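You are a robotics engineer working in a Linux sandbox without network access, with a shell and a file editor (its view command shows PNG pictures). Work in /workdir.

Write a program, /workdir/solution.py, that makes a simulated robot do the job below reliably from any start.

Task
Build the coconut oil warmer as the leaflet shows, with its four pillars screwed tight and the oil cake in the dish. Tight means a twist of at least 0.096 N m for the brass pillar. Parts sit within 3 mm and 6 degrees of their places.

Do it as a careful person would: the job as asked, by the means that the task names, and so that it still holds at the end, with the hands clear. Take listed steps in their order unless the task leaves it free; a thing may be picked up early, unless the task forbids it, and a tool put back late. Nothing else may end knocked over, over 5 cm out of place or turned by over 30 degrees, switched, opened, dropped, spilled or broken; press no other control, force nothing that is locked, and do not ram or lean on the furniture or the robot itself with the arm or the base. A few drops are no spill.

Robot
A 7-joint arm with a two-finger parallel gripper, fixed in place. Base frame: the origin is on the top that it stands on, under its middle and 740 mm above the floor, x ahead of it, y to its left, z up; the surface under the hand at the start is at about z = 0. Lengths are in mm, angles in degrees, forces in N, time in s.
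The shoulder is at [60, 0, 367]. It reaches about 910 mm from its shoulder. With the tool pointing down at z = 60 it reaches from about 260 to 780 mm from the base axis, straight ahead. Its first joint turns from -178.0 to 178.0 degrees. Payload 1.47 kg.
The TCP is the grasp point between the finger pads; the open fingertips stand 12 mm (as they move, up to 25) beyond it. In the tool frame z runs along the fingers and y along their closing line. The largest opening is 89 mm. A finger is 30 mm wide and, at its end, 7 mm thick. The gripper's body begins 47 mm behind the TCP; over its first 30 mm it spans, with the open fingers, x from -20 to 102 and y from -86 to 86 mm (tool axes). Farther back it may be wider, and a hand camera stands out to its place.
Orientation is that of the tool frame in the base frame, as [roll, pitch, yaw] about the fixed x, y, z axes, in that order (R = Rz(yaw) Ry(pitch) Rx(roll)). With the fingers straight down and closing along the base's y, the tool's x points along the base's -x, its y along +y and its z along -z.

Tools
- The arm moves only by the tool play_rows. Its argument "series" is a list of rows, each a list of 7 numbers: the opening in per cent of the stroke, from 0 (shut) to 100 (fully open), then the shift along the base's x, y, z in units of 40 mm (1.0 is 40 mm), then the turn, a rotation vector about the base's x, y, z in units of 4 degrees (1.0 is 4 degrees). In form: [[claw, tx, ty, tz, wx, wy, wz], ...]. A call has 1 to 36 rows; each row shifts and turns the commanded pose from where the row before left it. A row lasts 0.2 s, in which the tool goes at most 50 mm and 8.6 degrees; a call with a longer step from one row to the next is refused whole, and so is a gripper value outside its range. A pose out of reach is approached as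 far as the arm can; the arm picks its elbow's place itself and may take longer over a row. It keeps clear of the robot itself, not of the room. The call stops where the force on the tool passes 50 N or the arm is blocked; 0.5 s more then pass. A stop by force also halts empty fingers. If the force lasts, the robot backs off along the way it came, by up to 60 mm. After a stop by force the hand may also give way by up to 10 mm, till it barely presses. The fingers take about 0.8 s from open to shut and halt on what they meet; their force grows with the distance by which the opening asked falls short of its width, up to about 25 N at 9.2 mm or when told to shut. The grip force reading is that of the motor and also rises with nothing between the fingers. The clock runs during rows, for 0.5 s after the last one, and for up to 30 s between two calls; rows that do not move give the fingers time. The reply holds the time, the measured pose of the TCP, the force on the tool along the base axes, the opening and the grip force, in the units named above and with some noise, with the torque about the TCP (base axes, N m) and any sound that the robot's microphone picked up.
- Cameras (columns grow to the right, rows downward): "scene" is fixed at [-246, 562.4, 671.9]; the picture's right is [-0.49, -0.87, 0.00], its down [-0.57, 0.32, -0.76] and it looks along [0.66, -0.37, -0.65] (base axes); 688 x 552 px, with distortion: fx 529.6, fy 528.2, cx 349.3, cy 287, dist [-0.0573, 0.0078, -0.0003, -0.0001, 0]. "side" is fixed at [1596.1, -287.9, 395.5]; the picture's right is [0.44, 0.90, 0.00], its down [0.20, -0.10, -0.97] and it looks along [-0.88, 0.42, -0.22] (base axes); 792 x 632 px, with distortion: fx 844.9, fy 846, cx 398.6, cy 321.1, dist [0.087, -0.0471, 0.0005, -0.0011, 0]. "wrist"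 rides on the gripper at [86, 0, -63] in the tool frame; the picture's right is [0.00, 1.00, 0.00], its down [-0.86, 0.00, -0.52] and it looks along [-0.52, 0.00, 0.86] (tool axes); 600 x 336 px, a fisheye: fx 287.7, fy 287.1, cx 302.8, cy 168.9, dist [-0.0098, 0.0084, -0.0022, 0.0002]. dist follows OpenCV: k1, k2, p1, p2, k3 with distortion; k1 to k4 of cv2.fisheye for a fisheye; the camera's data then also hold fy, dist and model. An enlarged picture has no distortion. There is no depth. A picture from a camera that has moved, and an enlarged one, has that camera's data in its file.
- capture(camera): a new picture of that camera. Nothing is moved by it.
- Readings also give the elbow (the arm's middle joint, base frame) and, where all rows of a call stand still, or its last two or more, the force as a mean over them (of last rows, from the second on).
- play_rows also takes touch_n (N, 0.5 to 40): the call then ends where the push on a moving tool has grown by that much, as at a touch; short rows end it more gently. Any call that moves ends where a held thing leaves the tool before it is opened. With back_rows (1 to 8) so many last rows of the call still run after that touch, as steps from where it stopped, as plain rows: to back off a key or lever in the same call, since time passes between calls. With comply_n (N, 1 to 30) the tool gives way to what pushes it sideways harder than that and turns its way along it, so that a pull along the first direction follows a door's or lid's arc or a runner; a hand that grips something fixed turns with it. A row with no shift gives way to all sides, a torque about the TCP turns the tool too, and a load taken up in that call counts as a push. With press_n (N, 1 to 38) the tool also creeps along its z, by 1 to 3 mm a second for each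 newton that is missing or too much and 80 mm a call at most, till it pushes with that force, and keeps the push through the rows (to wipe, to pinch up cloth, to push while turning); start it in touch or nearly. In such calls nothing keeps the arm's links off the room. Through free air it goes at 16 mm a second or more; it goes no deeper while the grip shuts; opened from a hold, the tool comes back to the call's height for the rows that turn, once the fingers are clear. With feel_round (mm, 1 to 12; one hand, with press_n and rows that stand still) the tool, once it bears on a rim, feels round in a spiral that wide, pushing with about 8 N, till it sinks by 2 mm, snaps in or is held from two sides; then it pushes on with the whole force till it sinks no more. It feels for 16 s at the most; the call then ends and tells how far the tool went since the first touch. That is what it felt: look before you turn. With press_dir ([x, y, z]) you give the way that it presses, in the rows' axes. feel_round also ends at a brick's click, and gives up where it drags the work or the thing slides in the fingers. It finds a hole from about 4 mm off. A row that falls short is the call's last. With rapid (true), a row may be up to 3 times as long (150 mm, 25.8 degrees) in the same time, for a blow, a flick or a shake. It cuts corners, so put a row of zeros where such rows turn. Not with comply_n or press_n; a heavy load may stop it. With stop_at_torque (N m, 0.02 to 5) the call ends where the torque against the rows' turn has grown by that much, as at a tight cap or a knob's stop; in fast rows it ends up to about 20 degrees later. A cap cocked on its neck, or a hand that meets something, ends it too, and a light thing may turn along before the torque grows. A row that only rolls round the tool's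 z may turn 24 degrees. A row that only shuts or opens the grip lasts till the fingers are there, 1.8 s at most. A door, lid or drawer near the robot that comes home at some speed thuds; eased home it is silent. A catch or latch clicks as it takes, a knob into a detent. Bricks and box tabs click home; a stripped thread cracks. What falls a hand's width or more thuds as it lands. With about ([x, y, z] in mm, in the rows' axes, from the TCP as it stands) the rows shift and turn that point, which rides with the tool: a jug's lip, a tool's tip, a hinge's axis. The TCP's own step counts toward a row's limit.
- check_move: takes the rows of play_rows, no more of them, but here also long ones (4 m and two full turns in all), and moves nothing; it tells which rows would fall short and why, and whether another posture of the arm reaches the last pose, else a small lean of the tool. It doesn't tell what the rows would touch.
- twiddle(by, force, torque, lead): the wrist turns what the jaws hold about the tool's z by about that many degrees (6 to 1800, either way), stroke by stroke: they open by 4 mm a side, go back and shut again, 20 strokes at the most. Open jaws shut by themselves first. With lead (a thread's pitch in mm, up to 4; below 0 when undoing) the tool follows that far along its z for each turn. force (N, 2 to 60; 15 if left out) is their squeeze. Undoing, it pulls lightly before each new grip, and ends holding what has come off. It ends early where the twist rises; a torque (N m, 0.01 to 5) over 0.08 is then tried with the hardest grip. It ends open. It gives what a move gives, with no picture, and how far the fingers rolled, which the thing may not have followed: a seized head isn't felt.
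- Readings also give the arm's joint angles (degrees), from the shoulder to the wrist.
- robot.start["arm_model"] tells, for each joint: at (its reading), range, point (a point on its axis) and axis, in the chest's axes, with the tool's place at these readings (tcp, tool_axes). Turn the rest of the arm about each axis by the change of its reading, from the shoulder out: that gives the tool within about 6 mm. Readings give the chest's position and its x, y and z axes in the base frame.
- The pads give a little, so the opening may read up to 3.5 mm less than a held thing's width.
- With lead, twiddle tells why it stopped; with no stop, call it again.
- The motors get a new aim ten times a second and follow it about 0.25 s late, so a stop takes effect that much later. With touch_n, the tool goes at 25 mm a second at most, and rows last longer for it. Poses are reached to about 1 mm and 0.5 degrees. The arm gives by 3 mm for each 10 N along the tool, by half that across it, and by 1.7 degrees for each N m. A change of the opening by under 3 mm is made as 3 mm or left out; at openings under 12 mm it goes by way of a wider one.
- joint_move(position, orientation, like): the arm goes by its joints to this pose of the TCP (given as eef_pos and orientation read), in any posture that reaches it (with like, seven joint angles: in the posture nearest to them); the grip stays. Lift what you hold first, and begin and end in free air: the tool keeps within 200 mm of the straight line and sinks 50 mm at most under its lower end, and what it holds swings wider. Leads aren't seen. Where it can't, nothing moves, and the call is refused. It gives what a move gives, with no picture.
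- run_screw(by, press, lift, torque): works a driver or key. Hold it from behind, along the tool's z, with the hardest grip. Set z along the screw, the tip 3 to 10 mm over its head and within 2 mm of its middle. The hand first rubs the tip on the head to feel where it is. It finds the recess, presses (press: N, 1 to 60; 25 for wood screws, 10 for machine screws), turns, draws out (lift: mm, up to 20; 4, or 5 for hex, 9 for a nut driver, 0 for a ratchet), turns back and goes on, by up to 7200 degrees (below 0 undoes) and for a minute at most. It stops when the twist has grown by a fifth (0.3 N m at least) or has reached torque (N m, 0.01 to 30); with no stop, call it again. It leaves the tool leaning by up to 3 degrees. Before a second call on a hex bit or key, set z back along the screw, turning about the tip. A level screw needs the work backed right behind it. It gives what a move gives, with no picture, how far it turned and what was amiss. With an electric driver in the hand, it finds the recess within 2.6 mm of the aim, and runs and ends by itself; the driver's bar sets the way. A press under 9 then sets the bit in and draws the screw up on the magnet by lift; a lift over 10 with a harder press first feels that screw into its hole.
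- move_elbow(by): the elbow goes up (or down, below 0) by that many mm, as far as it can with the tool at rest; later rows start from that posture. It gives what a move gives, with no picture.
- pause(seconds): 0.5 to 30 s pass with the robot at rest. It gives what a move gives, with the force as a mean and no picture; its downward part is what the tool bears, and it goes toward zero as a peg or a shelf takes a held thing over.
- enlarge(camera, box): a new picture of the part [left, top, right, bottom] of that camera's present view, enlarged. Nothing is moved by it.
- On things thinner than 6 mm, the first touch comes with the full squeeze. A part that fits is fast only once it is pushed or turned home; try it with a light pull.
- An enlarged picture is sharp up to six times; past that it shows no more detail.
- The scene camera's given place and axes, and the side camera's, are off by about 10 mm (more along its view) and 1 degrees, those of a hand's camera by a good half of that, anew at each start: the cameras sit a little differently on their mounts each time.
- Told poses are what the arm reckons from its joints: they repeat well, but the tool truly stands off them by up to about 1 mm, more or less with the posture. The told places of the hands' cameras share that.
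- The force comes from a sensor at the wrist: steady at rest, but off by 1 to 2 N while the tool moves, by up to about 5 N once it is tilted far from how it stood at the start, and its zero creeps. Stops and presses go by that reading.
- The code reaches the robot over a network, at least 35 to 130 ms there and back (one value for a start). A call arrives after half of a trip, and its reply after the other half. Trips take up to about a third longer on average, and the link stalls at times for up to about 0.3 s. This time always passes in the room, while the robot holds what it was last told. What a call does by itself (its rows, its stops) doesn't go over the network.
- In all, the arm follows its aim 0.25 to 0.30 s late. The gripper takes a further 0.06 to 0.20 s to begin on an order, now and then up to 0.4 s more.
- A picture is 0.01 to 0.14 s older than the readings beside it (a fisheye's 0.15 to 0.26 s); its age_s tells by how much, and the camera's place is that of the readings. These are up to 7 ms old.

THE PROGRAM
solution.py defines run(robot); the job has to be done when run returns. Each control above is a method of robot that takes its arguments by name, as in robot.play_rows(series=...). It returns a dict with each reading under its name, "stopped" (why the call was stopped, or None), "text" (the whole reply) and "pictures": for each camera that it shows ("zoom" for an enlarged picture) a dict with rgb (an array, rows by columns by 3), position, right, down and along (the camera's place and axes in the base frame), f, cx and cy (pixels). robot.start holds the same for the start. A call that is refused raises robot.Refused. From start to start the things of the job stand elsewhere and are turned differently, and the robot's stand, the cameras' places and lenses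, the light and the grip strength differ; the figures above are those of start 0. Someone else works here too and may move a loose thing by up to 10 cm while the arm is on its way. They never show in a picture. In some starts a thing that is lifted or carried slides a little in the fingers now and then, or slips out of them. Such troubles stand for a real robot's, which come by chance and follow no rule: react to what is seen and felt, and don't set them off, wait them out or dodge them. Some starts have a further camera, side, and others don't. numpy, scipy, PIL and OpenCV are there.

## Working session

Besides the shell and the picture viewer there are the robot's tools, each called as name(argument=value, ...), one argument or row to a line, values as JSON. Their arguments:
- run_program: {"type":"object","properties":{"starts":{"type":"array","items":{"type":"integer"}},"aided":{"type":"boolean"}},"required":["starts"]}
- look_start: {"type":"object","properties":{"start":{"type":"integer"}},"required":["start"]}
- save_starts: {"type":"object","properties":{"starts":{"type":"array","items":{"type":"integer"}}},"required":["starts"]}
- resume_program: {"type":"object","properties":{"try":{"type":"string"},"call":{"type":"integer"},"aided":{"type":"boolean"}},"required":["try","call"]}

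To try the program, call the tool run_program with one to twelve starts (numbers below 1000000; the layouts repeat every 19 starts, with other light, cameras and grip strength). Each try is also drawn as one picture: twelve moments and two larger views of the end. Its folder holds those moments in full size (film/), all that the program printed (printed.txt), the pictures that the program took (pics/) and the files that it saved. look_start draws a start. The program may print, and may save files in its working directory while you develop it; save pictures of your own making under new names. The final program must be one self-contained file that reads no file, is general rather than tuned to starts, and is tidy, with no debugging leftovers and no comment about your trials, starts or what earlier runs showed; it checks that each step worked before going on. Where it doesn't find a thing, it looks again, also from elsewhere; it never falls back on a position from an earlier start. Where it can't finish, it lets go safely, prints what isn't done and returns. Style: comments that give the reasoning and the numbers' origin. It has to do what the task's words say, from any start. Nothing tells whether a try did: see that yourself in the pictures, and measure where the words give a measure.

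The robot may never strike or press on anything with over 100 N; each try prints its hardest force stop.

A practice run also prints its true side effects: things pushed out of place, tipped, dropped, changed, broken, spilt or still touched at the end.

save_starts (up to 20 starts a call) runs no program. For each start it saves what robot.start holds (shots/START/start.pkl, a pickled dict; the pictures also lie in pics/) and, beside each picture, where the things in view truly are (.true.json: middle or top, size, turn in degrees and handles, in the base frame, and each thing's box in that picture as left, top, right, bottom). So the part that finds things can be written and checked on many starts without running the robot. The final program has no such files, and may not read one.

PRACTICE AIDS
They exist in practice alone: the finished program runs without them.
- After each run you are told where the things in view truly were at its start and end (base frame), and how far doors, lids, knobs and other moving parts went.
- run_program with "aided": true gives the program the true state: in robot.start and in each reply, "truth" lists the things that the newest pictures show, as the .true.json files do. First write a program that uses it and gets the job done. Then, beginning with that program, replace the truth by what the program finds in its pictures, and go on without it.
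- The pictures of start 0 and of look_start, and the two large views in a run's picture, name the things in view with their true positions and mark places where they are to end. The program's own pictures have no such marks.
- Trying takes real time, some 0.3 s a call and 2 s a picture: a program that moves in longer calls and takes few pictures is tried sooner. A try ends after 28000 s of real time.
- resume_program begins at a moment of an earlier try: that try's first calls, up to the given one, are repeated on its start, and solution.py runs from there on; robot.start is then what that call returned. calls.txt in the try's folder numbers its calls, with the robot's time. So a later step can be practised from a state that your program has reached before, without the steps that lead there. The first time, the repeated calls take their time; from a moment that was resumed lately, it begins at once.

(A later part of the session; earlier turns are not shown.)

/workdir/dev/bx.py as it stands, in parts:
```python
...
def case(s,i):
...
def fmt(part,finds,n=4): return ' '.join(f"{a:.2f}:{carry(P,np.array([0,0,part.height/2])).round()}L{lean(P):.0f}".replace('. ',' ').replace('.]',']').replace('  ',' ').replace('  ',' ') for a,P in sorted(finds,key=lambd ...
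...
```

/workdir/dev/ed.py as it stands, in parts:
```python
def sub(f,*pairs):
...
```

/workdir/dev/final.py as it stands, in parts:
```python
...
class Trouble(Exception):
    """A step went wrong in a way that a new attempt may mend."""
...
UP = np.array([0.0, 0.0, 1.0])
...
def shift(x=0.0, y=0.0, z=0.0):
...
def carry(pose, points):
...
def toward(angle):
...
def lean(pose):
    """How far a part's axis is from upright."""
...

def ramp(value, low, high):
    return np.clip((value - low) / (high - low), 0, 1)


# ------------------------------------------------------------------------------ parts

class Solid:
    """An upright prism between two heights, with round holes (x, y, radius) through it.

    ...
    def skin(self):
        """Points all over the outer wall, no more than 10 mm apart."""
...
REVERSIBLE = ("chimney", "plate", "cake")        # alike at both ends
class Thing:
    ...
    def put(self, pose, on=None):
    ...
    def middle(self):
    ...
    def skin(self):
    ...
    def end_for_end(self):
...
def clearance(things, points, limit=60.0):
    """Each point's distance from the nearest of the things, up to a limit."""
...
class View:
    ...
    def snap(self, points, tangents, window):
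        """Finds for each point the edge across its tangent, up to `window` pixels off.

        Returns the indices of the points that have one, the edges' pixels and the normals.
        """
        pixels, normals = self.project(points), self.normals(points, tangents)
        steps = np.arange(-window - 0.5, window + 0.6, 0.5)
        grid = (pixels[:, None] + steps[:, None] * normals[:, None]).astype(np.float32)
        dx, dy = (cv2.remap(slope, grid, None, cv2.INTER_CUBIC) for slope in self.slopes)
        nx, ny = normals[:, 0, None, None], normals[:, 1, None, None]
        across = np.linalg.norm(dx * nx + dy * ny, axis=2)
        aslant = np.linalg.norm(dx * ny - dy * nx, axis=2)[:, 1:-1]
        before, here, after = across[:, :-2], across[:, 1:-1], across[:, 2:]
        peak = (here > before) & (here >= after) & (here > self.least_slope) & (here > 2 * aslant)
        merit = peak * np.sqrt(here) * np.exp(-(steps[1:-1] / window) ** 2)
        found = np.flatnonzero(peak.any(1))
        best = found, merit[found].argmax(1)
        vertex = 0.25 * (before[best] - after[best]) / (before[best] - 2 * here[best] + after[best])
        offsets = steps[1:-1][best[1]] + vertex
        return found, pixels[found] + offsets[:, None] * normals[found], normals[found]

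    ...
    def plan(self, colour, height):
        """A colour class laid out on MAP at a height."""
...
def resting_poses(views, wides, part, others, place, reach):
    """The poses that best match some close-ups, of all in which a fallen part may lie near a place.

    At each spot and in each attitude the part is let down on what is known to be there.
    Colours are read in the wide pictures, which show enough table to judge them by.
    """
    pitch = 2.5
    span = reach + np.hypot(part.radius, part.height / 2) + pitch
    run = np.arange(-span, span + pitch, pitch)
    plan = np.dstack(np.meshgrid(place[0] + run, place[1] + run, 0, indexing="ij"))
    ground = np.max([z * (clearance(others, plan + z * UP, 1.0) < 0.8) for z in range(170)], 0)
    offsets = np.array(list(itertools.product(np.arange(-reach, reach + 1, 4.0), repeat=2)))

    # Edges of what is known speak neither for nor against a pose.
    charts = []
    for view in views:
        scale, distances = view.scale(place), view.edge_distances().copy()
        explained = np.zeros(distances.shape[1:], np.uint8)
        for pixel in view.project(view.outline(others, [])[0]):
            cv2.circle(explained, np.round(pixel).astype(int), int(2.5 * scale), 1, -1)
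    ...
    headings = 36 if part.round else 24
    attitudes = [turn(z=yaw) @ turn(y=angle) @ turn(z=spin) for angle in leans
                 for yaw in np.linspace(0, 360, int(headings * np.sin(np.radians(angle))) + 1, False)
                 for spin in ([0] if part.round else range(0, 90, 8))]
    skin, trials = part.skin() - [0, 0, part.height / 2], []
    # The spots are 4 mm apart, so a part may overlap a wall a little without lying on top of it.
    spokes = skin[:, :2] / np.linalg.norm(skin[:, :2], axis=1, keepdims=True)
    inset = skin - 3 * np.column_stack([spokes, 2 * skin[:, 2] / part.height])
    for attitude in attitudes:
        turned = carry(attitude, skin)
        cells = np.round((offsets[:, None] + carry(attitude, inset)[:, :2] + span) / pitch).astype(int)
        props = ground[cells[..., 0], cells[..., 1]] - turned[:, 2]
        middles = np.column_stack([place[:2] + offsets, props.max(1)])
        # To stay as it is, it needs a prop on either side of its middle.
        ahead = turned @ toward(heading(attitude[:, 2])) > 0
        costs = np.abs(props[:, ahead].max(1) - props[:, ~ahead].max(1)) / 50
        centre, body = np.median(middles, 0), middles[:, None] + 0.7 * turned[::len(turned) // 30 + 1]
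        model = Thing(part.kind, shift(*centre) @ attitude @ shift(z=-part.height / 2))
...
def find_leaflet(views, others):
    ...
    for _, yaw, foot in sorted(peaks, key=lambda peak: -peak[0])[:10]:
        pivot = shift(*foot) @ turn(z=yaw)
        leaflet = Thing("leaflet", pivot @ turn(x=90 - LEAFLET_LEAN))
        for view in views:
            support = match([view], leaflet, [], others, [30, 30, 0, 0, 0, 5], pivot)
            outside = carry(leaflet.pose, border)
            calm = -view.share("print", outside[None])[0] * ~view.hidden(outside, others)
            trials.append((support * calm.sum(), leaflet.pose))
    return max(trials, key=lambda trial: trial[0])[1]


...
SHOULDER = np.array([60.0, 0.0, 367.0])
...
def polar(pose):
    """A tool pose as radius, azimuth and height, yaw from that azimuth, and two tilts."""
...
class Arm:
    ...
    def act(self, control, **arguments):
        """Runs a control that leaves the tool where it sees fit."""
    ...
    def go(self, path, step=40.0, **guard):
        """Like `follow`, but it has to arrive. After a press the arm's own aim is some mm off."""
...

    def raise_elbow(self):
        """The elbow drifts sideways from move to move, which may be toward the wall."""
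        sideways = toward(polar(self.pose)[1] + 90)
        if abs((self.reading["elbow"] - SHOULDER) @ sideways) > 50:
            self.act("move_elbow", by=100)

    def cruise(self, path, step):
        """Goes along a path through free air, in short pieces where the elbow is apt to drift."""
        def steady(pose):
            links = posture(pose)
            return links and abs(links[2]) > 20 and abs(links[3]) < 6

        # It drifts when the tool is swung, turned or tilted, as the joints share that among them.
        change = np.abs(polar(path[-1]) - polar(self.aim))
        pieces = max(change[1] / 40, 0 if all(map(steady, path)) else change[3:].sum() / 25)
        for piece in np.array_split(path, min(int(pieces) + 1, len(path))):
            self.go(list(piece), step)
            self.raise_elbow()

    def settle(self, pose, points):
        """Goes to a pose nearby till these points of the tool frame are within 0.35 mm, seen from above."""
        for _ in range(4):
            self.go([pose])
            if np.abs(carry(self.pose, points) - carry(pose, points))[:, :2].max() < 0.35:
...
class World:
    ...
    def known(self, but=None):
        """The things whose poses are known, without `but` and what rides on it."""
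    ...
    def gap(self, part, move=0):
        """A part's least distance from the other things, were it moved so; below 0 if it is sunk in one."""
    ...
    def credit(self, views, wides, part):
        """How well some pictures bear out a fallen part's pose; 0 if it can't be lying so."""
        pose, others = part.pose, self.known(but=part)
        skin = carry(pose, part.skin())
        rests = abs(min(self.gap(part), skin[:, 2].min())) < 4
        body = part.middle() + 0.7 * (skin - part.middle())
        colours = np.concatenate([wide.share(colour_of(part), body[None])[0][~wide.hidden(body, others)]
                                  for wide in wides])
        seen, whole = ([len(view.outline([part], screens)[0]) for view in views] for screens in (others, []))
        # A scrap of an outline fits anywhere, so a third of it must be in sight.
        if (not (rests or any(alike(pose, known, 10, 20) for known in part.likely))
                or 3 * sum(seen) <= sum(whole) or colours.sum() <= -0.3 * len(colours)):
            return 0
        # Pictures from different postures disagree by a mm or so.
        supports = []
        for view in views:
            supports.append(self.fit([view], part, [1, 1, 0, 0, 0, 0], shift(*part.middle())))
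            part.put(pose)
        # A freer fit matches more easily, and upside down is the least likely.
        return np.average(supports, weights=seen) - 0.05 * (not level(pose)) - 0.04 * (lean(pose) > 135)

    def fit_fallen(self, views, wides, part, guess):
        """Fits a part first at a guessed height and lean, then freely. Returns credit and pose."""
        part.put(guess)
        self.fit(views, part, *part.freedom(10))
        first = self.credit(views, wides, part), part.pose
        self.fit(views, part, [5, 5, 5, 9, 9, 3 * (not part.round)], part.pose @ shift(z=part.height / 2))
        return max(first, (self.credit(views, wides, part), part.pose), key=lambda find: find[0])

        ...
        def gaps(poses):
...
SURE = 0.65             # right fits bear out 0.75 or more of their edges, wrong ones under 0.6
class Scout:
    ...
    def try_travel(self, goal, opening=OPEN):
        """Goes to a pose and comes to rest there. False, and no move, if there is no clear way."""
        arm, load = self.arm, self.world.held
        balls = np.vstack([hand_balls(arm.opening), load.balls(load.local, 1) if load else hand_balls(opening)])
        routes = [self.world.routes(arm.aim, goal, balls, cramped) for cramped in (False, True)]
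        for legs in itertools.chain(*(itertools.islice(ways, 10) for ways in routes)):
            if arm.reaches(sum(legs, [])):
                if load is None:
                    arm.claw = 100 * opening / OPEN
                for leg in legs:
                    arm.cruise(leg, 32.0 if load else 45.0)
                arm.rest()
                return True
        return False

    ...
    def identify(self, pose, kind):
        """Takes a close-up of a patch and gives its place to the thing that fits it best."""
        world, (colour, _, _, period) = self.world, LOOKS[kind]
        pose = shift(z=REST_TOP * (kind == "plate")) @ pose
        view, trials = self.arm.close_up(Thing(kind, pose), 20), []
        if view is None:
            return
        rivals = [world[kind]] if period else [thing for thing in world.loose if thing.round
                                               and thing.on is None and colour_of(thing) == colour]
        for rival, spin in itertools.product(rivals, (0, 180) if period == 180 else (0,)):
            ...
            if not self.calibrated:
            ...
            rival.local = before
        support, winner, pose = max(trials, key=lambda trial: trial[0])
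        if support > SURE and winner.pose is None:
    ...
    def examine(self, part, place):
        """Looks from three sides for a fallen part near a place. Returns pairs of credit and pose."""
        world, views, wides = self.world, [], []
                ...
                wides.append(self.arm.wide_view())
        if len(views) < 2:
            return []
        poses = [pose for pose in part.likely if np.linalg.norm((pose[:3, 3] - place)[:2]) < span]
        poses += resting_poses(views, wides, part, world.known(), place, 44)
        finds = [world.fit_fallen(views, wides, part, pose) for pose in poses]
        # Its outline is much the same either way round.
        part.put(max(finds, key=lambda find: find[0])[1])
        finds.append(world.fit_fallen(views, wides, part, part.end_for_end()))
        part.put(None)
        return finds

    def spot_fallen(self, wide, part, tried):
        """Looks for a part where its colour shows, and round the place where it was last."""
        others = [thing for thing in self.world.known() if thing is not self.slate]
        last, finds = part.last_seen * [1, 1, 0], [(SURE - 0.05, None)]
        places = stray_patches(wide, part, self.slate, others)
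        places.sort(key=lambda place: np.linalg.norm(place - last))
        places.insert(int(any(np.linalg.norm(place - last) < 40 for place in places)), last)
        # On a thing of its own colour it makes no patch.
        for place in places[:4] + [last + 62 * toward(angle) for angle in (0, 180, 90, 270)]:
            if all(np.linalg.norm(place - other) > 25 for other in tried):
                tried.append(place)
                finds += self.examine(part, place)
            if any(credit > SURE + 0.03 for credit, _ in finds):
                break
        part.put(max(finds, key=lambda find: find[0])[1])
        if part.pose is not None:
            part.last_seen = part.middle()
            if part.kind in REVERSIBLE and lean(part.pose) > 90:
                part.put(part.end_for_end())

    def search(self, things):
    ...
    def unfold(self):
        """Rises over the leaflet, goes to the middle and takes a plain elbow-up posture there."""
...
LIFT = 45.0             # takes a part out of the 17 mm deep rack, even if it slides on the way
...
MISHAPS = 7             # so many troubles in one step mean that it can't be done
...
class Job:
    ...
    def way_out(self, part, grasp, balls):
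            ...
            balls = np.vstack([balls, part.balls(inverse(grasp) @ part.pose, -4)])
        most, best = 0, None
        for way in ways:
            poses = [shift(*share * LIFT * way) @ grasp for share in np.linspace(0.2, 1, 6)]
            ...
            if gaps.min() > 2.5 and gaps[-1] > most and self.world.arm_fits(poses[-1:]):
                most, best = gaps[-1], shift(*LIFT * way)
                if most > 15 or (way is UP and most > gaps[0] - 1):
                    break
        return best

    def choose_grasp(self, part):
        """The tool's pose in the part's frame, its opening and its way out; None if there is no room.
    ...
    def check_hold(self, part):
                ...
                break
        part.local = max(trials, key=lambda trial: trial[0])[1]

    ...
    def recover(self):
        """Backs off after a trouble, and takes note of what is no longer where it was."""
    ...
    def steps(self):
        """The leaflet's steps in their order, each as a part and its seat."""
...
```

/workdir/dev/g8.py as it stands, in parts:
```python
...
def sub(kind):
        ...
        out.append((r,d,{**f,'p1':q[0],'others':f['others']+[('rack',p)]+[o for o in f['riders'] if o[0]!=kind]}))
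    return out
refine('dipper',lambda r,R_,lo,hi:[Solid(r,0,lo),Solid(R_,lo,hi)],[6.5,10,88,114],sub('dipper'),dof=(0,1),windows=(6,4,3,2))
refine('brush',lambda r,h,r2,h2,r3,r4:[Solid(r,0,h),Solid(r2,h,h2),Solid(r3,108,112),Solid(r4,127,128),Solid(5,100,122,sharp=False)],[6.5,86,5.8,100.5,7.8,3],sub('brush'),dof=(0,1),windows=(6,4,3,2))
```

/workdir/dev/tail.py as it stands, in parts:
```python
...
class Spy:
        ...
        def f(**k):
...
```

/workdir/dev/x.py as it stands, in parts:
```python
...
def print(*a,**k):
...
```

```bash
cd /workdir/dev; sed -n 300,540p p5.py; cat tail.py; cat t33.py bx.py
```

```text
        if arm.follow([shift(z=above) @ goal], 3.0, touch_n=5):
            return False
        arm.settle(shift(z=above) @ goal, carry(part.local, np.array(feet, float)))
        if not arm.follow([shift(z=-4.0 * (fall == 0)) @ goal], 1.5, touch_n=4) and not fall:
            return False
        # What is well inside a deep socket can only sink further once it is let go.
        slack = 8 if seat.depth > 20 and not fall else 2.5
        if arm.pose[2, 3] - goal[2, 3] > slack and self.feels(part) and not fall:
            arm.act("play_rows", series=[[arm.claw, 0, 0, 0, 0, 0, 0]] * 5,
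                    press_n=8, feel_round=3, press_dir=[0, 0, -1])
        return arm.pose[2, 3] - goal[2, 3] < slack and self.feels(part)

    def withdraw(self):
        self.arm.go([self.arm.pose @ shift(z=-25)], 6.0)
        self.arm.go([self.arm.aim @ shift(z=25 - HOVER)], 20.0)
        self.arm.rest()

    def place(self, part, seat):
        """Brings the held part to a seat. False if its grip doesn't suit that."""
        arm, scout = self.arm, self.scout
        choice = self.choose_seating(part, seat)
        if choice is None:
            return False
        spin, fall = choice
        expected = self.hand_at(part, seat, spin, fall)
        scout.travel(shift(z=HOVER) @ expected)
        self.check_hold(part)
        if seat.host and not scout.sight(self.slate):
            self.slate.lose()
            return True
        # After a slide in the fingers, the room round the hand has to be judged anew.
        if not alike(self.hand_at(part, seat, spin, fall), expected, 3, 3):
            return True
        if seat.host is None:
            self.lower_here()
        elif not self.lower(part, seat, spin, fall):
            raise Trouble(f"the {part.kind} won't go down into its place")
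        part.put(seat.pose @ turn(z=spin), seat.host)
        arm.grip(arm.opening + 9)
        self.withdraw()
        return True

    def put_down(self, part):
        """Sets a part on the table where it can be gripped better.

        It goes on its foot, or nearly so, or else on its side: best with its top toward the arm.
        """
        spots = [shift(*spot) @ turn(z=polar(shift(*spot))[1]) for spot in self.world.free_spots()]
        attitudes = [(0, 0)] + [(share * part.safe_lean, yaw) for share in (0.5, 1) for yaw in (0, 180)]
        attitudes += [(90, yaw) for yaw in (180, 160, -160, 0, 90, -90) if part.round]
        for (angle, yaw), spot in itertools.product(attitudes, spots):
            def leaning(angle):
                aside, up = np.sin(np.radians(angle)) * np.array([-part.height / 2, part.radius])
                return spot @ turn(z=yaw) @ shift(aside, 0, up) @ turn(y=angle)

            seat, rest = Seat(None, leaning(angle), fall=int(5 + angle / 6)), leaning(90 * (angle == 90))
            regrip = self.choose_seating(part, seat) and self.choose_grasp(Thing(part.kind, rest))
            if regrip and least_lean(part, regrip[0]) < part.safe_lean and self.place(part, seat):
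                if part is not self.world.held:
                    part.likely, part.fallen = [rest], True
                    part.lose()         # it is still to be seen how it has settled
                return
        raise Trouble(f"there is no way to put the {part.kind} down")

    def confirm(self, part, seat):
        """Whether a look shows the part in its seat. What isn't seen there counts as lost."""
        scout, slate_seen = self.scout, False
        # A part that was found in its seat after a fall is taken to sit flat there.
        part.put(seat.pose @ turn(z=heading(part.pose[:, 0]) - heading(seat.pose[:, 0])), seat.host)
        # The slender parts lean as far as their fit allows, and show too little when seen end-on.
        margin, sway = (0.8, 4) if part.height > 80 else (seat.play, 0)
        here = [None] * int(apart(self.arm.pose, seat.pose) < 250)
        for lookout in here + scout.lookouts(seat.pose[:3, 3]):
            if (lookout is None or scout.try_travel(lookout)) and scout.sight(self.slate):
                slate_seen = True
                if scout.sight(part, margin, sway):
                    return seat.holds(part)
        (part if slate_seen else self.slate).lose()
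        return False

    def stand_over(self, place, opening):
        """Hovers with the tool upright over a place on the slate. Returns its turn there."""
        def weigh(attitude):
            poses = [shift(*place + [0, 0, up]) @ attitude for up in (HOVER, 0)]
            return (0, poses, attitude) if self.world.arm_fits(poses) else None

        attitudes = [tool_turn(yaw) for yaw in range(0, 360, 10)]
        attitude = self.cheapest([(awkwardness(shift(*place) @ a), [a]) for a in attitudes], weigh)
        if attitude is None:
            raise Trouble("the hand can't stand upright over the slate")
        self.scout.travel(shift(*place + [0, 0, HOVER]) @ attitude, opening)
        if not self.scout.sight(self.slate):
            self.slate.lose()
            raise Trouble("the slate has been moved")
        return attitude

    def screw_down(self, pillar, seat):
        """Grips a pillar that stands on its stud, and turns it till it is tight."""
        arm = self.arm
        pillar.put(seat.pose, self.slate)
        # It is gripped high, so that the turning knuckles pass over its neighbours.
        attitude = self.stand_over(grasp_pose(pillar, 0, 0, -12)[:3, 3], GRIPS["pillar"][0] + 16)
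        self.reach_for(shift(*grasp_pose(pillar, 0, 0, -12)[:3, 3]) @ attitude)
        # The thread takes four turns, and one call makes three.
        for _ in range(4):
            reply = arm.act("twiddle", by=1800, force=15, torque=TIGHT, lead=1)
            arm.claw = 100 * arm.opening / OPEN
            if "rose to the torque" in reply["text"]:
                seat.local = shift(*seat.local[:2, 3], SLATE_TOP)
                pillar.put(seat.pose, self.slate)
                return self.withdraw()
        raise Trouble("a pillar doesn't get tight")

    def centre_cake(self, cake, seat):
        """The cake may land up to 5 mm off the dish's middle. Shut fingertips slide it there."""
        top = (18 + fingertip(0)) * UP
        attitude = self.stand_over(cake.pose[:3, 3] + top, 0)
        self.drag(shift(*cake.pose[:3, 3] + top) @ attitude, seat.pose[:2, 3] - cake.pose[:2, 3], 2.7)
        cake.put(seat.pose, seat.host)

    # ---- the steps

    def advance(self, part, seat):
        """Does what comes next for a part. True once it is seen where it belongs."""
        self.scout.search([thing for thing in self.world.things if thing.kind != "rest"])
        if part is self.world.held:
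            part.likely[1:] = [seat.pose]
            if not self.place(part, seat):
                self.put_down(part)
        elif not seat.holds(part):
            self.pick(part)
        elif not self.confirm(part, seat):
            return False
        elif part.kind == "pillar" and seat.local[2, 3] > SLATE_TOP:
            self.screw_down(part, seat)
        elif part.kind == "cake" and apart(part.pose, seat.pose) > 1.8:
            self.centre_cake(part, seat)
        else:
            return True
        return False

    def lower_here(self):
        """Goes straight down till what is in the fingers touches something."""
        self.arm.follow([shift(z=-self.arm.pose[2, 3]) @ self.arm.pose], 5.0, touch_n=4)

    def recover(self):
        """Backs off after a trouble, and takes note of what is no longer where it was."""
        arm, scout, part = self.arm, self.scout, self.world.held
        arm.act("pause", seconds=1)
        self.balks.append(arm.pose)
        if part and self.feels(part):
            arm.follow([shift(z=25) @ arm.pose], 6.0, touch_n=8)
            return
        if part and arm.opening > 3:        # it hangs by its very end
            self.lower_here()
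        if part:
            part.lose()
        if arm.opening > 3 and arm.reading["gripper_force"] > 1:
            arm.grip(arm.opening + 9)
        if arm.pose[2, 3] < 250:
            arm.follow([arm.pose @ shift(z=-HOVER)], 8.0)
            # What the empty hand met may not be where it was thought.
            place = arm.pose[:3, 3] * [1, 1, 0]
            if not part and scout.calibrated and scout.stand_back(place):
                scout.review(place, 200, LOOKS)

    def persist(self, action):
        """Repeats an action till it says that it is done, and recovers from its troubles."""
        mishaps = 0
        for _ in range(5 * MISHAPS):
            try:
                if action():
                    return
            except (Trouble, self.robot.Refused):
                mishaps += 1
                if mishaps == MISHAPS:
                    raise
                self.recover()
        raise Trouble("it keeps coming out wrong")

    def prepare(self):
        if not self.scout.calibrated:
            self.scout.unfold()
            self.scout.calibrate()
        self.scout.survey()
        self.scout.search(self.world.loose)
        return True

    def steps(self):
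        """The leaflet's steps in their order, each as a part and its seat."""
        world, slate = self.world, self.slate
        pillars = [thing for thing in world.things if thing.kind == "pillar"]
        steps = [(pillar, Seat(slate, shift(*stud, 24), 6)) for pillar, stud in zip(pillars, STUDS)]
        steps += [(world["cup"], Seat(slate, shift(*RING, SLATE_TOP), 4, fall=1)),
                  (world["tealight"], Seat(world["cup"], shift(z=6), 8, fall=8)),
                  (world["chimney"], Seat(slate, shift(*RING, SLATE_TOP), 14)),
                  (world["plate"], Seat(slate, shift(*RING, SLATE_TOP + 78), 11)),
                  # The dish is aimed at the slate's ring, lest each part's play add to the last's.
                  (world["dish"], Seat(slate, shift(*RING, SLATE_TOP + 76), 10)),
                  (world["cake"], Seat(world["dish"], shift(z=14), 28, fall=30, play=7)),
                  (world["lid"], Seat(world["dish"], shift(z=37), 5))]
        return steps + [(world[kind], Seat(slate, shift(*at, SLATE_TOP), 26)) for kind, at in SOCKETS.items()]

    def let_go(self):
        """Sets down what is in the hand: on a bare spot, or else right where it is."""
        arm, world = self.arm, self.world
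        with contextlib.suppress(Trouble, self.robot.Refused):
            self.recover()
            if world.held:
                self.put_down(world.held)
        if world.held:
            self.lower_here()
            arm.grip(arm.opening + 9)
            arm.follow([arm.pose @ shift(z=-HOVER)], 8.0)

    def build(self):
        left = self.steps()
        # At the end the parts that lie on top are checked once more, from well clear of them.
        on_top = left[-3:]
        try:
            self.persist(self.prepare)
            while left:
                self.persist(lambda: self.advance(*left[0]))
                left.pop(0)
            left = on_top
            self.scout.stand_back(self.slate.pose[:3, 3])
            while left:
                self.persist(lambda: self.advance(*left[0]))
                left.pop(0)
        except (Trouble, self.robot.Refused) as trouble:
            self.let_go()
            print(f"Stopped, because {trouble}. Not done:", ", ".join(part.kind for part, _ in left))


def run(robot):
    Job(robot).build()


# ======== practice only
import pickle, traceback, time
np.set_printoptions(legacy='1.25',precision=2,suppress=True,linewidth=200)
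_LOG=open('log.txt','w'); _D=[]; _J=[None]; _N=[0]; _E=[0,999,0,0]
def log(*a):
    print(f"{_J[0].arm.reading['t']:6.1f}" if _J[0] else '',*a,file=_LOG,flush=True)
class Spy:
    def __init__(s,r): s.r=r; s.start=r.start; s.Refused=r.Refused
    def __getattr__(s,n):
        def f(**k):
            r=getattr(s.r,n)(**k); _N[0]+=1
            if 'elbow' in r and _J[0] and _J[0].scout.calibrated:
                e=np.array(r['elbow'])-SHOULDER; off=e@toward(heading(r['eef_pos']-SHOULDER)+90); L=_J[0].world['leaflet'].pose; _E[0]=max(_E[0],abs(off)); _E[2]+=n=='move_elbow'; _E[3]=max(_E[3],abs(r['joint angles'][4]))
                if L is not None: _E[1]=min(_E[1],290-(e+SHOULDER-L[:3,3])@toward(heading(L[:,0])+90))
                if abs(off)>80 or abs(r['joint angles'][4])>45: log(f'   #{_N[0]} ELBOW',n,round(off),np.round(r['joint angles']),np.round(r['eef_pos']))
            if n=='twiddle': log('   joints',np.round(r['joint angles']),round(off))
            if n in('twiddle',) or r.get('stopped') or (n=='check_move' and 'every row is in reach' not in r['text']) or 'sound' in r['text'] or 'feel_round' in k:
                log(f'   #{_N[0]}',n,{a:b for a,b in k.items() if a!='series'},' | '.join(l for l in r['text'].split('\n') if not l.startswith(('chest','elbow','t:','gripper_f','joint','orientation','mean f','torque'))).replace('the force on the tool changed by as much as was asked','TOUCH').replace("; the commanded pose now lies on the row's line, as far along as the tool got",'')[:520])
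            return r
        return f
_match=match
def _reg(view):
    if not hasattr(view,'id'): view.id=_N[0]+1000*sum(d['id']%1000==_N[0]%1000 for d in _D); _D.append(dict(id=view.id,pic={**view.picture,'rgb':cv2.imencode('.jpg',view.picture['rgb'],[1,95,cv2.IMWRITE_JPEG_SAMPLING_FACTOR,cv2.IMWRITE_JPEG_SAMPLING_FACTOR_444])[1]},mount=view.mount,balls=view.balls,fits=[],hand=_J[0].arm.pose,width=_J[0].arm.opening))
    return view.id
_X=[]; _rp=resting_poses
def resting_poses(views,wides,part,others,place,reach):
    _X.append(dict(views=[_reg(v) for v in views],wides=[_reg(v) for v in wides],kind=part.kind,likely=list(part.likely),others=[(r.kind,r.pose) for r in others],place=place,t=_J[0].arm.reading['t'])); pickle.dump(_X,open('exam.pkl','wb'))
    return _rp(views,wides,part,others,place,reach)
def match(views,thing,riders,others,reach,pivot=None):
    p0=thing.pose; s=_match(views,thing,riders,others,reach,pivot); p1=thing.pose; view=views[0]
    if len(views)>1 or list(reach[:3])==[1,1,0]: return s
    F=p0 if pivot is None else pivot; F=np.eye(4) if pivot is None else F
    _reg(view)
    held=thing.on is _J[0].arm.hand
    [d for d in _D if d['id']==view.id][0]['fits'].append(dict(kind=thing.kind,p0=p0,p1=p1,s=s,held=held,reach=list(reach),pivot=pivot,riders=[(r.kind,r.pose) for r in riders],others=[(r.kind,r.pose) for r in others]))
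    if reach[0] not in (24,) and not (reach[2]==14) and (thing.on or thing.last_seen is None or s>.55): log(f"   #{view.id} fit {thing.kind}{' HELD' if held else ''} {s:.2f} d",(p1[:3,3]-p0[:3,3])@F[:3,:3],'rot',turn_between(p0,p1)@F[:3,:3],'at',p1[:3,3].round(1),f'lean {lean(p1):.0f}' if lean(p1)>5 else '')
    return s
def _wrap(cls,name,after=None):
    f=getattr(cls,name)
    def g(self,*a,**k):
        t=time.time()
        try: r=f(self,*a,**k)
        except Trouble as e:
            if not hasattr(e,'seen'): e.seen=1; log(f'#{_N[0]}',name,'TROUBLE',str(e)[:90]); print(round(_J[0].arm.reading['t']),name,*[x.kind for x in a if isinstance(x,Thing)],str(e).replace('a move was stopped: stopped in row','')[:40])
            raise
        o=after(self,*a,r)
        if o is not None: log(f'#{_N[0]}',name,*[x.kind for x in a if isinstance(x,Thing)],o,f'({time.time()-t:.0f}s)')
        return r
    setattr(cls,name,g)
_st=lambda s,*a:f"{polar(s.arm.pose).round(0)} w{s.arm.opening} g{s.arm.reading['gripper_force']} e{(s.arm.reading['elbow']-SHOULDER)@toward(polar(s.arm.pose)[1]+90):.0f}"
_wrap(Job,'choose_grasp',lambda s,p,r:f"{polar(p.pose@r[0]).round()} open {r[1]} theta {180-lean(r[0]):.0f} out {r[2][:3,3].round()}" if r else 'NONE')
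_wrap(Job,'choose_seating',lambda s,p,seat,r:f"{polar(s.hand_at(p,seat,*r)).round()} fall {r[1]} {'' if seat.host else 'RELAY'}" if r else 'NONE' if seat.host else None)
_wrap(Scout,'examine',lambda s,p,place,r:f"X{len(_X)-1} {place[:2].round()} "+' '.join(f"{a:.2f}:{carry(P,np.array([0,0,p.height/2])).round()}L{lean(P):.0f}" for a,P in sorted(r,key=lambda f:-f[0])[:3]))
for n in 'pick drag recover screw_down centre_cake let_go'.split(): _wrap(Job,n,_st)
_S={}
def _done(s,p,seat,r):
    if not r: return None
    _K[0]+=1; _dump(s,p.kind)
    return f"DONE off {(p.pose[:3,3]-seat.pose[:3,3])}"
_K=[0]
def _dump(s,kind):
    W=s.world; ix=lambda t:None if t is None else -1 if t is W.hand else W.things.index(t)
    st={k:v for k,v in s.robot.start.items() if k!='pictures'}; st['pictures']={k:{a:b for a,b in v.items() if a!='rgb'} for k,v in s.robot.start['pictures'].items()}
    _S[len(_S)]=dict(call=_N[0],kind=kind,done=_K[0],things=[(ix(t.on),t.local,t.likely) for t in W.things],table=W.table,mount=s.arm.mount,start=st); pickle.dump(_S,open('states.pkl','wb'))
_wrap(Job,'advance',_done)
_wrap(Job,'lower',lambda s,part,seat,spin,fall,r:f"{r} off {part.pose[:3,3]-seat.pose[:3,3]} lean {lean(part.pose):.1f} F {s.arm.reading['wrist_force']}")
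_wrap(Scout,'calibrate',lambda s,r:f"{s.arm.mount[:3,3]} {turn_between(np.eye(4),s.arm.mount)}")
_wrap(Scout,'try_travel',lambda s,*a:None if a[-1] else f'NO WAY {polar(s.arm.aim).round()} {polar(a[0]).round()}')
_wrap(Scout,'spot_fallen',lambda s,v,p,t,r:'not found' if p.pose is None else f'FOUND {p.middle()} lean {lean(p.pose):.0f}')
_wrap(Job,'prepare',lambda s,r:{t.kind:(*t.pose[:2,3].round().astype(int).tolist(),round(heading(t.pose[:,0]))) for t in s.world.things[:10] if t.pose is not None})
_init=Job.__init__
def _i(self,robot): _init(self,robot); _J[0]=self
Job.__init__=_i
_run=run
def run(robot):
    t=time.time()
    try: _run(Spy(robot))
    except Exception as e:
        print('END',repr(e)[:200]); log('END',repr(e),[f'{f.name}:{f.lineno}' for f in traceback.extract_tb(e.__traceback__) if f.name not in 'gf'])
        robot.capture(camera='wrist'); robot.capture(camera='scene')
    finally:
        pickle.dump(_D,open('fits.pkl','wb')); print('sim',_J[0].arm.reading['t'],'real',round(time.time()-t),'elbow',np.round(_E),'MB',__import__('resource').getrusage(0).ru_maxrss//1000)
from bx import *
ims=[]
for run,i in (('033_start46',6),('033_start49',4),('033_start48',26)):
    W,part,views,wides,place=case(run,i)
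    poses=part.likely+resting_poses(views,wides,part,W.known(),place,44)
    finds=[W.fit_fallen(views,wides,part,p) for p in poses]; print(fmt(part,finds))
    ims+=show(W,part,views,max(finds,key=lambda f:f[0])[1])
mont(ims,'/workdir/v/a.png',3,520)
from sh import *
import time,functools,resource
@functools.lru_cache(1)
def data(s): r=f'/workdir/runs/{s}'; return {d['id']:d for d in pickle.load(open(r+'/fits.pkl','rb'))},pickle.load(open(r+'/exam.pkl','rb'))
def case(s,i):
    D,X=data(s if '_' in str(s) else f'028_start{s}'); x=X[i]; W=World(Thing('hand',np.eye(4))); part=Thing(x['kind']); part.likely=x['likely']; W.things=TH(x['others'])+[part]
    return W,part,[vw(D[k]) for k in x['views']],[vw(D[k]) for k in x['wides']],x['place']
def fmt(part,finds,n=4): return ' '.join(f"{a:.2f}:{carry(P,np.array([0,0,part.height/2])).round()}L{lean(P):.0f}".replace('. ',' ').replace('.]',']').replace('  ',' ').replace('  ',' ') for a,P in sorted(finds,key=lambda f:-f[0])[:n])
def show(W,part,views,pose): part.put(pose); return [draw(v,[part],W.known(but=part)) for v in views]
```

```bash
cd /workdir/dev; cat fl.py; cat drop2.py; ls ../runs | tail -30; python3 fl.py 6 033_start46 033_start48 033_start49 2>&1 | cut -c1-220 | head -90
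```

```text
import sys,re
# prints the log from each failing drop to its FAIL, without fit lines, repeats folded
for run in sys.argv[2:]:
    L=open(f'/workdir/runs/{run}/log.txt').read().split('\n'); print('==',run)
    for i,l in enumerate(L):
        if ' FAIL ' in l:
            j=max(k for k in range(i) if ' DROP ' in L[k] or ' DONE ' in L[k] or ' FAIL ' in L[k] or 'prepare' in L[k])
            out=[re.sub(r' +',' ',re.sub(r'\(\d+s\)|; the commanded.*','',x))[:150] for x in L[j:i+1] if ' fit ' not in x and 'ELBOW' not in x]
            n=int(sys.argv[1]); print('\n'.join(out if len(out)<=n+3 else out[:n]+[f'... {len(out)-n-3} more']+out[-3:])); print()

# ---- random deliberate drops, to practise the recovery
KINDS=__KINDS__; RATE=__RATE__
_R=[None]; _dropped=set(); _T=[None]
_ga=Spy.__getattr__
def _truth(r,kind=None):
    return [(t.get('name'),t.get('middle') or t.get('top'),t.get('size')) for t in r.get('truth',[])]
_rows0=Arm._rows; _follow=Arm.follow; _act=Arm.act
def _follow2(s,path,step=40.0,**g):
    s._step=step
    try: return _follow(s,path,step,**g)
    finally: s._step=None
Arm.follow=_follow2
def _act2(s,control,**k):
    j=_J[0]; p=j.world.held; step=getattr(s,'_step',None)
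    if _R[0] is None: _R[0]=np.random.default_rng(int(abs(j.robot.start['pictures']['scene']['position'][0])*1000)+__SEED__)
    if control=='play_rows' and p is not None and id(p) not in _dropped and p.kind in KINDS and step in RATE and 'touch_n' not in k:
        rows=k['series']; hit=np.flatnonzero(_R[0].random(len(rows))<RATE[step])
        if len(hit) and not (step==6.0 and hit[0]<3):
            n=int(hit[0]); _dropped.add(id(p)); c=min(100,100*(s.opening+12)/OPEN)
            rows=(rows[:n]+[[c,*r[1:]] for r in rows[n:n+4]]+[[c,0,0,0,0,0,0]]*3)[:36]
            _act(s,'play_rows',series=rows); at=p.pose[:3,3].round(); _act(s,'pause',seconds=1); _act(s,'play_rows',series=[[c,0,0,.5,0,0,0]]*2); _act(s,'play_rows',series=[[0,0,0,0,0,0,0]])
            log('DROP',p.kind,step,at,s.opening); _dump(j,p.kind); _T[0]=s.reading['t']; _C[0]=0
            return dict(stopped='the held thing left the tool')
    return _act(s,control,**k)
Arm.act=_act2
def _build(s):
    s.persist(s.prepare)
    for part,seat in s.steps():
        try:
            _T[0]=None; _C[0]=0; s.persist(lambda:s.advance(part,seat))
            if _T[0]: _O.append(f"{part.kind}:{s.arm.reading['t']-_T[0]:.0f}")
        except (Trouble,Cap,s.robot.Refused) as e:
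            _C[0]=0
            log('FAIL',part.kind,e); _O.append(f'FAIL {part.kind} {e}'[:70]); s.robot.capture(camera='scene'); s.let_go(); s.robot.capture(camera='wrist')
            if s.world.held: s.world.held.lose()
            if part.pose is None: s.world.things.remove(part); s.world.loose[:]=[t for t in s.world.loose if t is not part]
            if part.kind in('cup','plate','dish') or sum('FAIL' in o for o in _O)>1: break
    _print(*_O)
_O=[]; Job.build=_build
_print=print
def print(*a,**k):
    if 'file' in k or a[0] in('END','sim'): _print(*a,**k)

class Cap(Exception): pass
_C=[0]; _ex=Scout.examine
def _ex2(s,*a):
    _C[0]+=1
    if _C[0]>8: raise Cap('too many looks')
    return _ex(s,*a)
Scout.examine=_ex2
028_start7
028_start9
029_start43
029_start44
029_start45
029_start46
029_start47
029_start48
029_start49
029_start50
029_start51
030_start43
030_start44
031_start52
031_start53
031_start54
031_start55
031_start56
031_start57
031_start58
031_start59
031_start60
032_start55
033_start44
033_start45
033_start46
033_start47
033_start48
033_start49
033_start50
== 033_start46
 635.9 DROP pillar 32.0 [ 460. -358. 104.] 0.0
 635.9 #311 try_travel TROUBLE a move was stopped: the held thing left the tool
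 640.4 #313 recover [536. -42. 293. 3. -0. 0.] w0.0 g22.0 e14 
 664.8 #336 examine pillar X5 [ 460. -357.] 0.20:[ 510. -412. 31.]L90 0.00:[ 467. -356. 68.]L0 0.00:[ 504. -321. 19.]L108 
 700.8 #358 examine pillar X6 [ 494. -287.] 0.65:[ 496. -288. 9.]L90 0.57:[ 496. -288. 9.]L91 0.53:[ 485. -285. 9.]L90 
 743.6 #384 examine pillar X7 [ 522. -357.] 0.25:[ 537. -306. 9.]L90 0.21:[ 528. -298. 9.]L90 0.17:[ 534. -306. 9.]L90 
... 221 more
1107.8 #797 choose_seating pillar [397. -24. 70. 0. -0. -0.] fall 0 RELAY 
1121.6 #803 play_rows {'touch_n': 4} eef_pos: [423.9, -160.9, 69.0] | wrist_force: [0.0, -0.1, 1.0] | width: 17.6 | stopped in row 18: TOUCH
1137.5 FAIL pillar too many looks

1336.6 DROP pillar 32.0 [ 422. -161. 79.] 0.0
1336.6 #1422 try_travel TROUBLE a move was stopped: the held thing left the tool
1341.1 #1424 recover [398. -24. 269. -0. -0. -1.] w0.0 g22.2 e126 
1363.7 #1448 check_move {} would fall short: row 14, 15, 16, 17, 18, 19, 20 (row 14: joint 1, 6, 7 at its end (1 is at the shoulder); short by 4.0 mm 
1363.7 #1449 check_move {} would fall short: row 15, 16, 17, 18, 19, 20 (row 15: joint 6, 7 at its end (1 is at the shoulder); short by 10.0 mm and 7.
1363.7 #1450 check_move {} would fall short: row 16, 17, 18, 19, 20 (row 16: joint 6, 7 at its end (1 is at the shoulder); short by 12.0 mm and 8.0 de
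... 755 more
1919.7 #2501 choose_seating pillar [397. -24. 70. 0. -1. -0.] fall 0 RELAY 
1933.5 #2507 play_rows {'touch_n': 4} eef_pos: [423.7, -161.1, 70.0] | wrist_force: [-0.2, 0.0, 1.8] | width: 17.9 | stopped in row 19: TOUCH
1949.7 FAIL pillar too many looks

== 033_start48
2191.8 DROP dipper 32.0 [516. -62. 100.] 0.0
2191.8 #1303 try_travel TROUBLE a move was stopped: the held thing left the tool
2193.3 #1304 recover [461. -8. 254. 3. 1. -0.] w0.0 g22.4 e3 
2216.0 #1326 examine dipper X20 [516. -62.] 0.53:[548. -20. 24.]L79 0.47:[550. -15. 24.]L101 0.44:[548. -23. 36.]L72 
2253.5 #1347 examine dipper X21 [562. 8.] 0.67:[561. 5. 20.]L100 0.66:[561. 5. 20.]L100 0.46:[548. -20. 24.]L77 
2282.6 #1364 examine dipper X22 [ 236. -239.] 0.56:[ 263. -264. 10.]L90 0.54:[ 254. -268. 10.]L90 0.53:[ 232. -205. 10.]L90 
... 11 more
2500.5 #1502 examine dipper X26 [ 453. -324.] 0.61:[ 453. -327. 10.]L90 0.60:[ 453. -327. 10.]L90 0.59:[ 453. -327. 10.]L88 
2528.6 #1518 examine dipper X27 [ 235. -240.] 0.52:[ 234. -204. 10.]L90 0.51:[ 225. -210. 10.]L90 0.51:[ 221. -211. 10.]L90 
2528.6 FAIL dipper too many looks

== 033_start49
 545.2 DROP pillar 32.0 [530. 282. 98.] 0.0
 545.2 #277 try_travel TROUBLE a move was stopped: the held thing left the tool
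 549.5 #279 recover [548. 31. 287. 3. -0. 0.] w0.0 g21.5 e3 
 573.4 #302 examine pillar X3 [530. 282.] 0.36:[572. 215. 11.]L85 0.33:[570. 224. 20.]L108 0.32:[562. 228. 44.]L0 
 612.3 #327 examine pillar X4 [574. 210.] 0.63:[575. 205. 9.]L90 0.62:[575. 205. 9.]L90 0.57:[570. 215. 9.]L90 
 642.4 #347 examine pillar X5 [408. 81.] 0.15:[422. 86. 65.]L90 0.14:[402. 111. 64.]L90 0.12:[425. 76. 65.]L90 
... 7 more
 812.3 #443 examine pillar X9 [574. 209.] 0.60:[575. 205. 10.]L90 0.58:[575. 205. 9.]L90 0.53:[570. 215. 10.]L90 
 848.9 #465 examine pillar X10 [488. 278.] 0.24:[563. 231. 22.]L78 0.23:[552. 245. 25.]L97 0.16:[543. 258. 31.]L101 
 848.9 FAIL pillar too many looks
```

```bash
cd /workdir/dev; mkdir -p bak033; cp p?.py bak033/; cat > e12.py <<'EOF'
from ed import sub
sub('p2.py',
'''    ground = np.max([z * (clearance(others, plan + z * UP, 1.0) < 0.8) for z in range(170)], 0)
''',
'''    # It may lie on top of an overhang, such as the mounted plate, or partly under it.
    under = over = np.zeros(plan.shape[:2])
    for z in range(170):
        filled = clearance(others, plan + z * UP, 1.0) < 0.8
        under, over = np.where(filled & (z < under + 30), z, under), np.where(filled, z, over)
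    grounds = [over, under] if (under < over).any() else [over]
''',
'''    for attitude in attitudes:
        turned = carry(attitude, skin)''',
'''    for attitude, ground in itertools.product(attitudes, grounds):
        turned = carry(attitude, skin)''')
sub('p3.py',
'''    def raise_elbow(self):
        """The elbow drifts sideways from move to move, which may be toward the wall."""
        sideways = toward(polar(self.pose)[1] + 90)
        if abs((self.reading["elbow"] - SHOULDER) @ sideways) > 50:
            self.act("move_elbow", by=100)

    def cruise(self, path, step):
        """Goes along a path through free air, in short pieces where the elbow is apt to drift."""
''',
'''    def elbow_aside(self):
        return abs((self.reading["elbow"] - SHOULDER) @ toward(polar(self.pose)[1] + 90))

    def cruise(self, path, step):
        """Goes along a path through free air, and keeps the elbow from drifting toward the wall.

        False if the elbow won't come back up, which means that a joint has flipped over.
        """
''',
'''            self.go(list(piece), step)
            self.raise_elbow()
''',
'''            self.go(list(piece), step)
            if self.elbow_aside() > 50:
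                self.act("move_elbow", by=100)
                if self.elbow_aside() > 140:
                    return False
        return True
''')
sub('p4.py',
'''                for leg in legs:
                    arm.cruise(leg, 32.0 if load else 45.0)
''',
'''                if not all(arm.cruise(leg, 32.0 if load else 45.0) for leg in legs):
                    self.unfold()
                    raise Trouble("the arm got twisted on its way")
''',
'''        rests = abs(min(self.gap(part), skin[:, 2].min())) < 4
        body = part.middle() + 0.7 * (skin - part.middle())
''',
'''        body = part.middle() + 0.7 * (skin - part.middle())
        rests = abs(min(self.gap(part), skin[:, 2].min())) < 4 and np.median(clearance(others, body)) > 0
''',
'''        """Looks from three sides for a fallen part near a place. Returns pairs of credit and pose."""''',
'''        """Looks from three sides for a fallen part near a place. Returns the best credit and pose."""''',
'''        if len(views) < 2:
            return []
''','''        if len(views) < 2:
            return 0, None
''',
'''        finds = [world.fit_fallen(views, wides, part, pose) for pose in poses]
        # Its outline is much the same either way round.
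        part.put(max(finds, key=lambda find: find[0])[1])
        finds.append(world.fit_fallen(views, wides, part, part.end_for_end()))
        part.put(None)
        return finds
''',
'''        find = best([world.fit_fallen(views, wides, part, pose) for pose in poses])
        # Its outline is much the same either way round.
        part.put(find[1])
        find = best([find, world.fit_fallen(views, wides, part, part.end_for_end())])
        part.put(None)
        return find
''',
'''        """Looks for a part where its colour shows, and round the place where it was last."""
        others = [thing for thing in self.world.known() if thing is not self.slate]
        last, finds = part.last_seen * [1, 1, 0], [(SURE - 0.05, None)]
''',
'''        """Looks for a part where its colour shows, and round the place where it was last.

        `tried` gathers what has been examined so far, as credit, pose and place.
        """
        others = [thing for thing in self.world.known() if thing is not self.slate]
        last = part.last_seen * [1, 1, 0]
''',
'''            if all(np.linalg.norm(place - other) > 25 for other in tried):
                tried.append(place)
                finds += self.examine(part, place)
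            if any(credit > SURE + 0.03 for credit, _ in finds):
                break
        part.put(max(finds, key=lambda find: find[0])[1])
        if part.pose is not None:
            part.last_seen = part.middle()
            if part.kind in REVERSIBLE and lean(part.pose) > 90:
                part.put(part.end_for_end())
''',
'''            if all(np.linalg.norm(place - other) > 25 for _, _, other in tried):
                tried.append((*self.examine(part, place), place))
            # The more places turn out empty, the likelier it is that a weak fit is right.
            credit, pose, _ = best(tried)
            if credit > SURE + 0.04 - 0.012 * min(len(tried), 11):
                part.put(pose)
                part.last_seen = part.middle()
                if part.kind in REVERSIBLE and lean(pose) > 90:
                    part.put(part.end_for_end())
                return
''',
'''        return max(first, (self.credit(views, wides, part), part.pose), key=lambda find: find[0])''',
'''        return best([first, (self.credit(views, wides, part), part.pose)])''',
'''        support, winner, pose = max(trials, key=lambda trial: trial[0])''',
'''        support, winner, pose = best(trials)''')
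sub('p1.py','''def ramp(value, low, high):
    return np.clip((value - low) / (high - low), 0, 1)
''','''def ramp(value, low, high):
    return np.clip((value - low) / (high - low), 0, 1)


def best(trials):
    """Of some tuples, the one that begins with the highest score."""
    return max(trials, key=lambda trial: trial[0])
''')
sub('p2.py','''    return max(trials, key=lambda trial: trial[0])[1]''','''    return best(trials)[1]''',
'''        best = found, merit[found].argmax(1)
        vertex = 0.25 * (before[best] - after[best]) / (before[best] - 2 * here[best] + after[best])
        offsets = steps[1:-1][best[1]] + vertex''',
'''        top = found, merit[found].argmax(1)
        vertex = 0.25 * (before[top] - after[top]) / (before[top] - 2 * here[top] + after[top])
        offsets = steps[1:-1][top[1]] + vertex''')
sub('p5.py','''        part.local = max(trials, key=lambda trial: trial[0])[1]''','''        part.local = best(trials)[1]''',
'''        most, best = 0, None
''','''        most, out = 0, None
''','''                most, best = gaps[-1], shift(*LIFT * way)''','''                most, out = gaps[-1], shift(*LIFT * way)''',
'''        return best

''','''        return out

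''',
'''        mishaps = 0
        for _ in range(5 * MISHAPS):
            try:
                if action():
                    return
            except (Trouble, self.robot.Refused):
                mishaps += 1
                if mishaps == MISHAPS:
                    raise
                self.recover()
''','''        mishaps = mended = 0
        for _ in range(5 * MISHAPS):
            try:
                if mended < mishaps:
                    self.recover()
                    mended = mishaps
                if action():
                    return
            except (Trouble, self.robot.Refused):
                mishaps += 1
                if mishaps == MISHAPS:
                    raise
''')
sub('tail.py',"""' '.join(f"{a:.2f}:{carry(P,np.array([0,0,p.height/2])).round()}L{lean(P):.0f}" for a,P in sorted(r,key=lambda f:-f[0])[:3]))""",
"""' '.join(f"{a:.2f}:{carry(P,np.array([0,0,p.height/2])).round()}L{lean(P):.0f}" for a,P in [r] if a))""")
EOF
python3 e12.py; sh mk.sh; grep -n "best" final.py | cut -c1-140
cat > t34.py <<'EOF'
from bx import *
for run,i in (('033_start44',19),('033_start44',22),('033_start49',7),('033_start46',6)):
    W,part,views,wides,place=case(run,i); t=time.time()
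    poses=[p for p in part.likely if np.linalg.norm((p[:3,3]-place)[:2])<90]+resting_poses(views,wides,part,W.known(),place,44); t1=time.time()-t
    finds=[W.fit_fallen(views,wides,part,p) for p in poses]; print(run,i,part.kind,place,fmt(part,finds),round(t1))
EOF
python3 t34.py; grep -n "X19\|X22" ../runs/033_start44/log.txt | cut -c1-200;  grep -n "X7 " ../runs/033_start49/log.txt | cut -c1-200
```

```text
95:def best(trials):
519:    score, best_yaw = scores.max(0), yaws[scores.argmax(0)]
524:        yield shift(*MAP[cell]) @ turn(z=best_yaw[cell])
551:    """The poses that best match some close-ups, of all in which a fallen part may lie near a place.
645:    return best(trials)[1]
685:    # Then the best of them is refined by least squares, in ever narrower windows.
1010:        return best([first, (self.credit(views, wides, part), part.pose)])
1032:        """Clear ways between two tool poses, each as a list of legs, the best first.
1179:        """Takes a close-up of a patch and gives its place to the thing that fits it best."""
1194:        support, winner, pose = best(trials)
1217:        """Looks from three sides for a fallen part near a place. Returns the best credit and pose."""
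1232:        find = best([world.fit_fallen(views, wides, part, pose) for pose in poses])
1235:        find = best([find, world.fit_fallen(views, wides, part, part.end_for_end())])
1254:            credit, pose, _ = best(tried)
1465:        # Grips to try, the best first: how far up the part, and how much deeper along the fingers.
1615:        part.local = best(trials)[1]
1694:        It goes on its foot, or nearly so, or else on its side: best with its top toward the arm.
033_start44 19 dish [ 469.73 -107.2     0.  ] 0.89:[ 484 -125 40]L0 0.51:[ 483 -125 46]L172 0.37:[ 486 -121 48]L30 0.33:[ 482 -125 50]L72 13
033_start44 22 dish [ 532.13 -120.59    0.  ] 0.93:[ 484 -125 40]L0 0.46:[ 483 -125 46]L173 0.30:[ 484 -124 49]L50 0.29:[ 487 -121 49]L90 13
033_start49 7 pillar [468.44 281.79   0.  ] 0.15:[431 282 133]L12 0.00:[522 283 68]L0 0.00:[428 277 64]L180 0.00:[426 278 64]L0 5
033_start46 6 pillar [ 493.56 -287.27    0.  ] 0.65:[ 496 -288 9]L90 0.58:[ 496 -288 10]L91 0.53:[ 485 -285 9]L90 0.51:[ 495 -290 13]L96 4
429:2242.3 #1280 examine dish X19 [ 470. -107.] 0.30:[ 486. -124.   55.]L72 0.28:[ 483. -120.   49.]L90 0.27:[ 489. -122.   51.]L72 (50s)
432:2368.9 #1347 examine dish X22 [ 532. -121.] 0.31:[ 487. -126.   49.]L90 0.30:[ 483. -119.   49.]L90 0.29:[ 483. -119.   49.]L90 (53s)
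126: 714.1 #391 examine pillar X7 [468. 282.] 0.80:[426. 278.  64.]L0 0.10:[430. 281. 124.]L12 0.00:[522. 283.  68.]L0 (38s)
```

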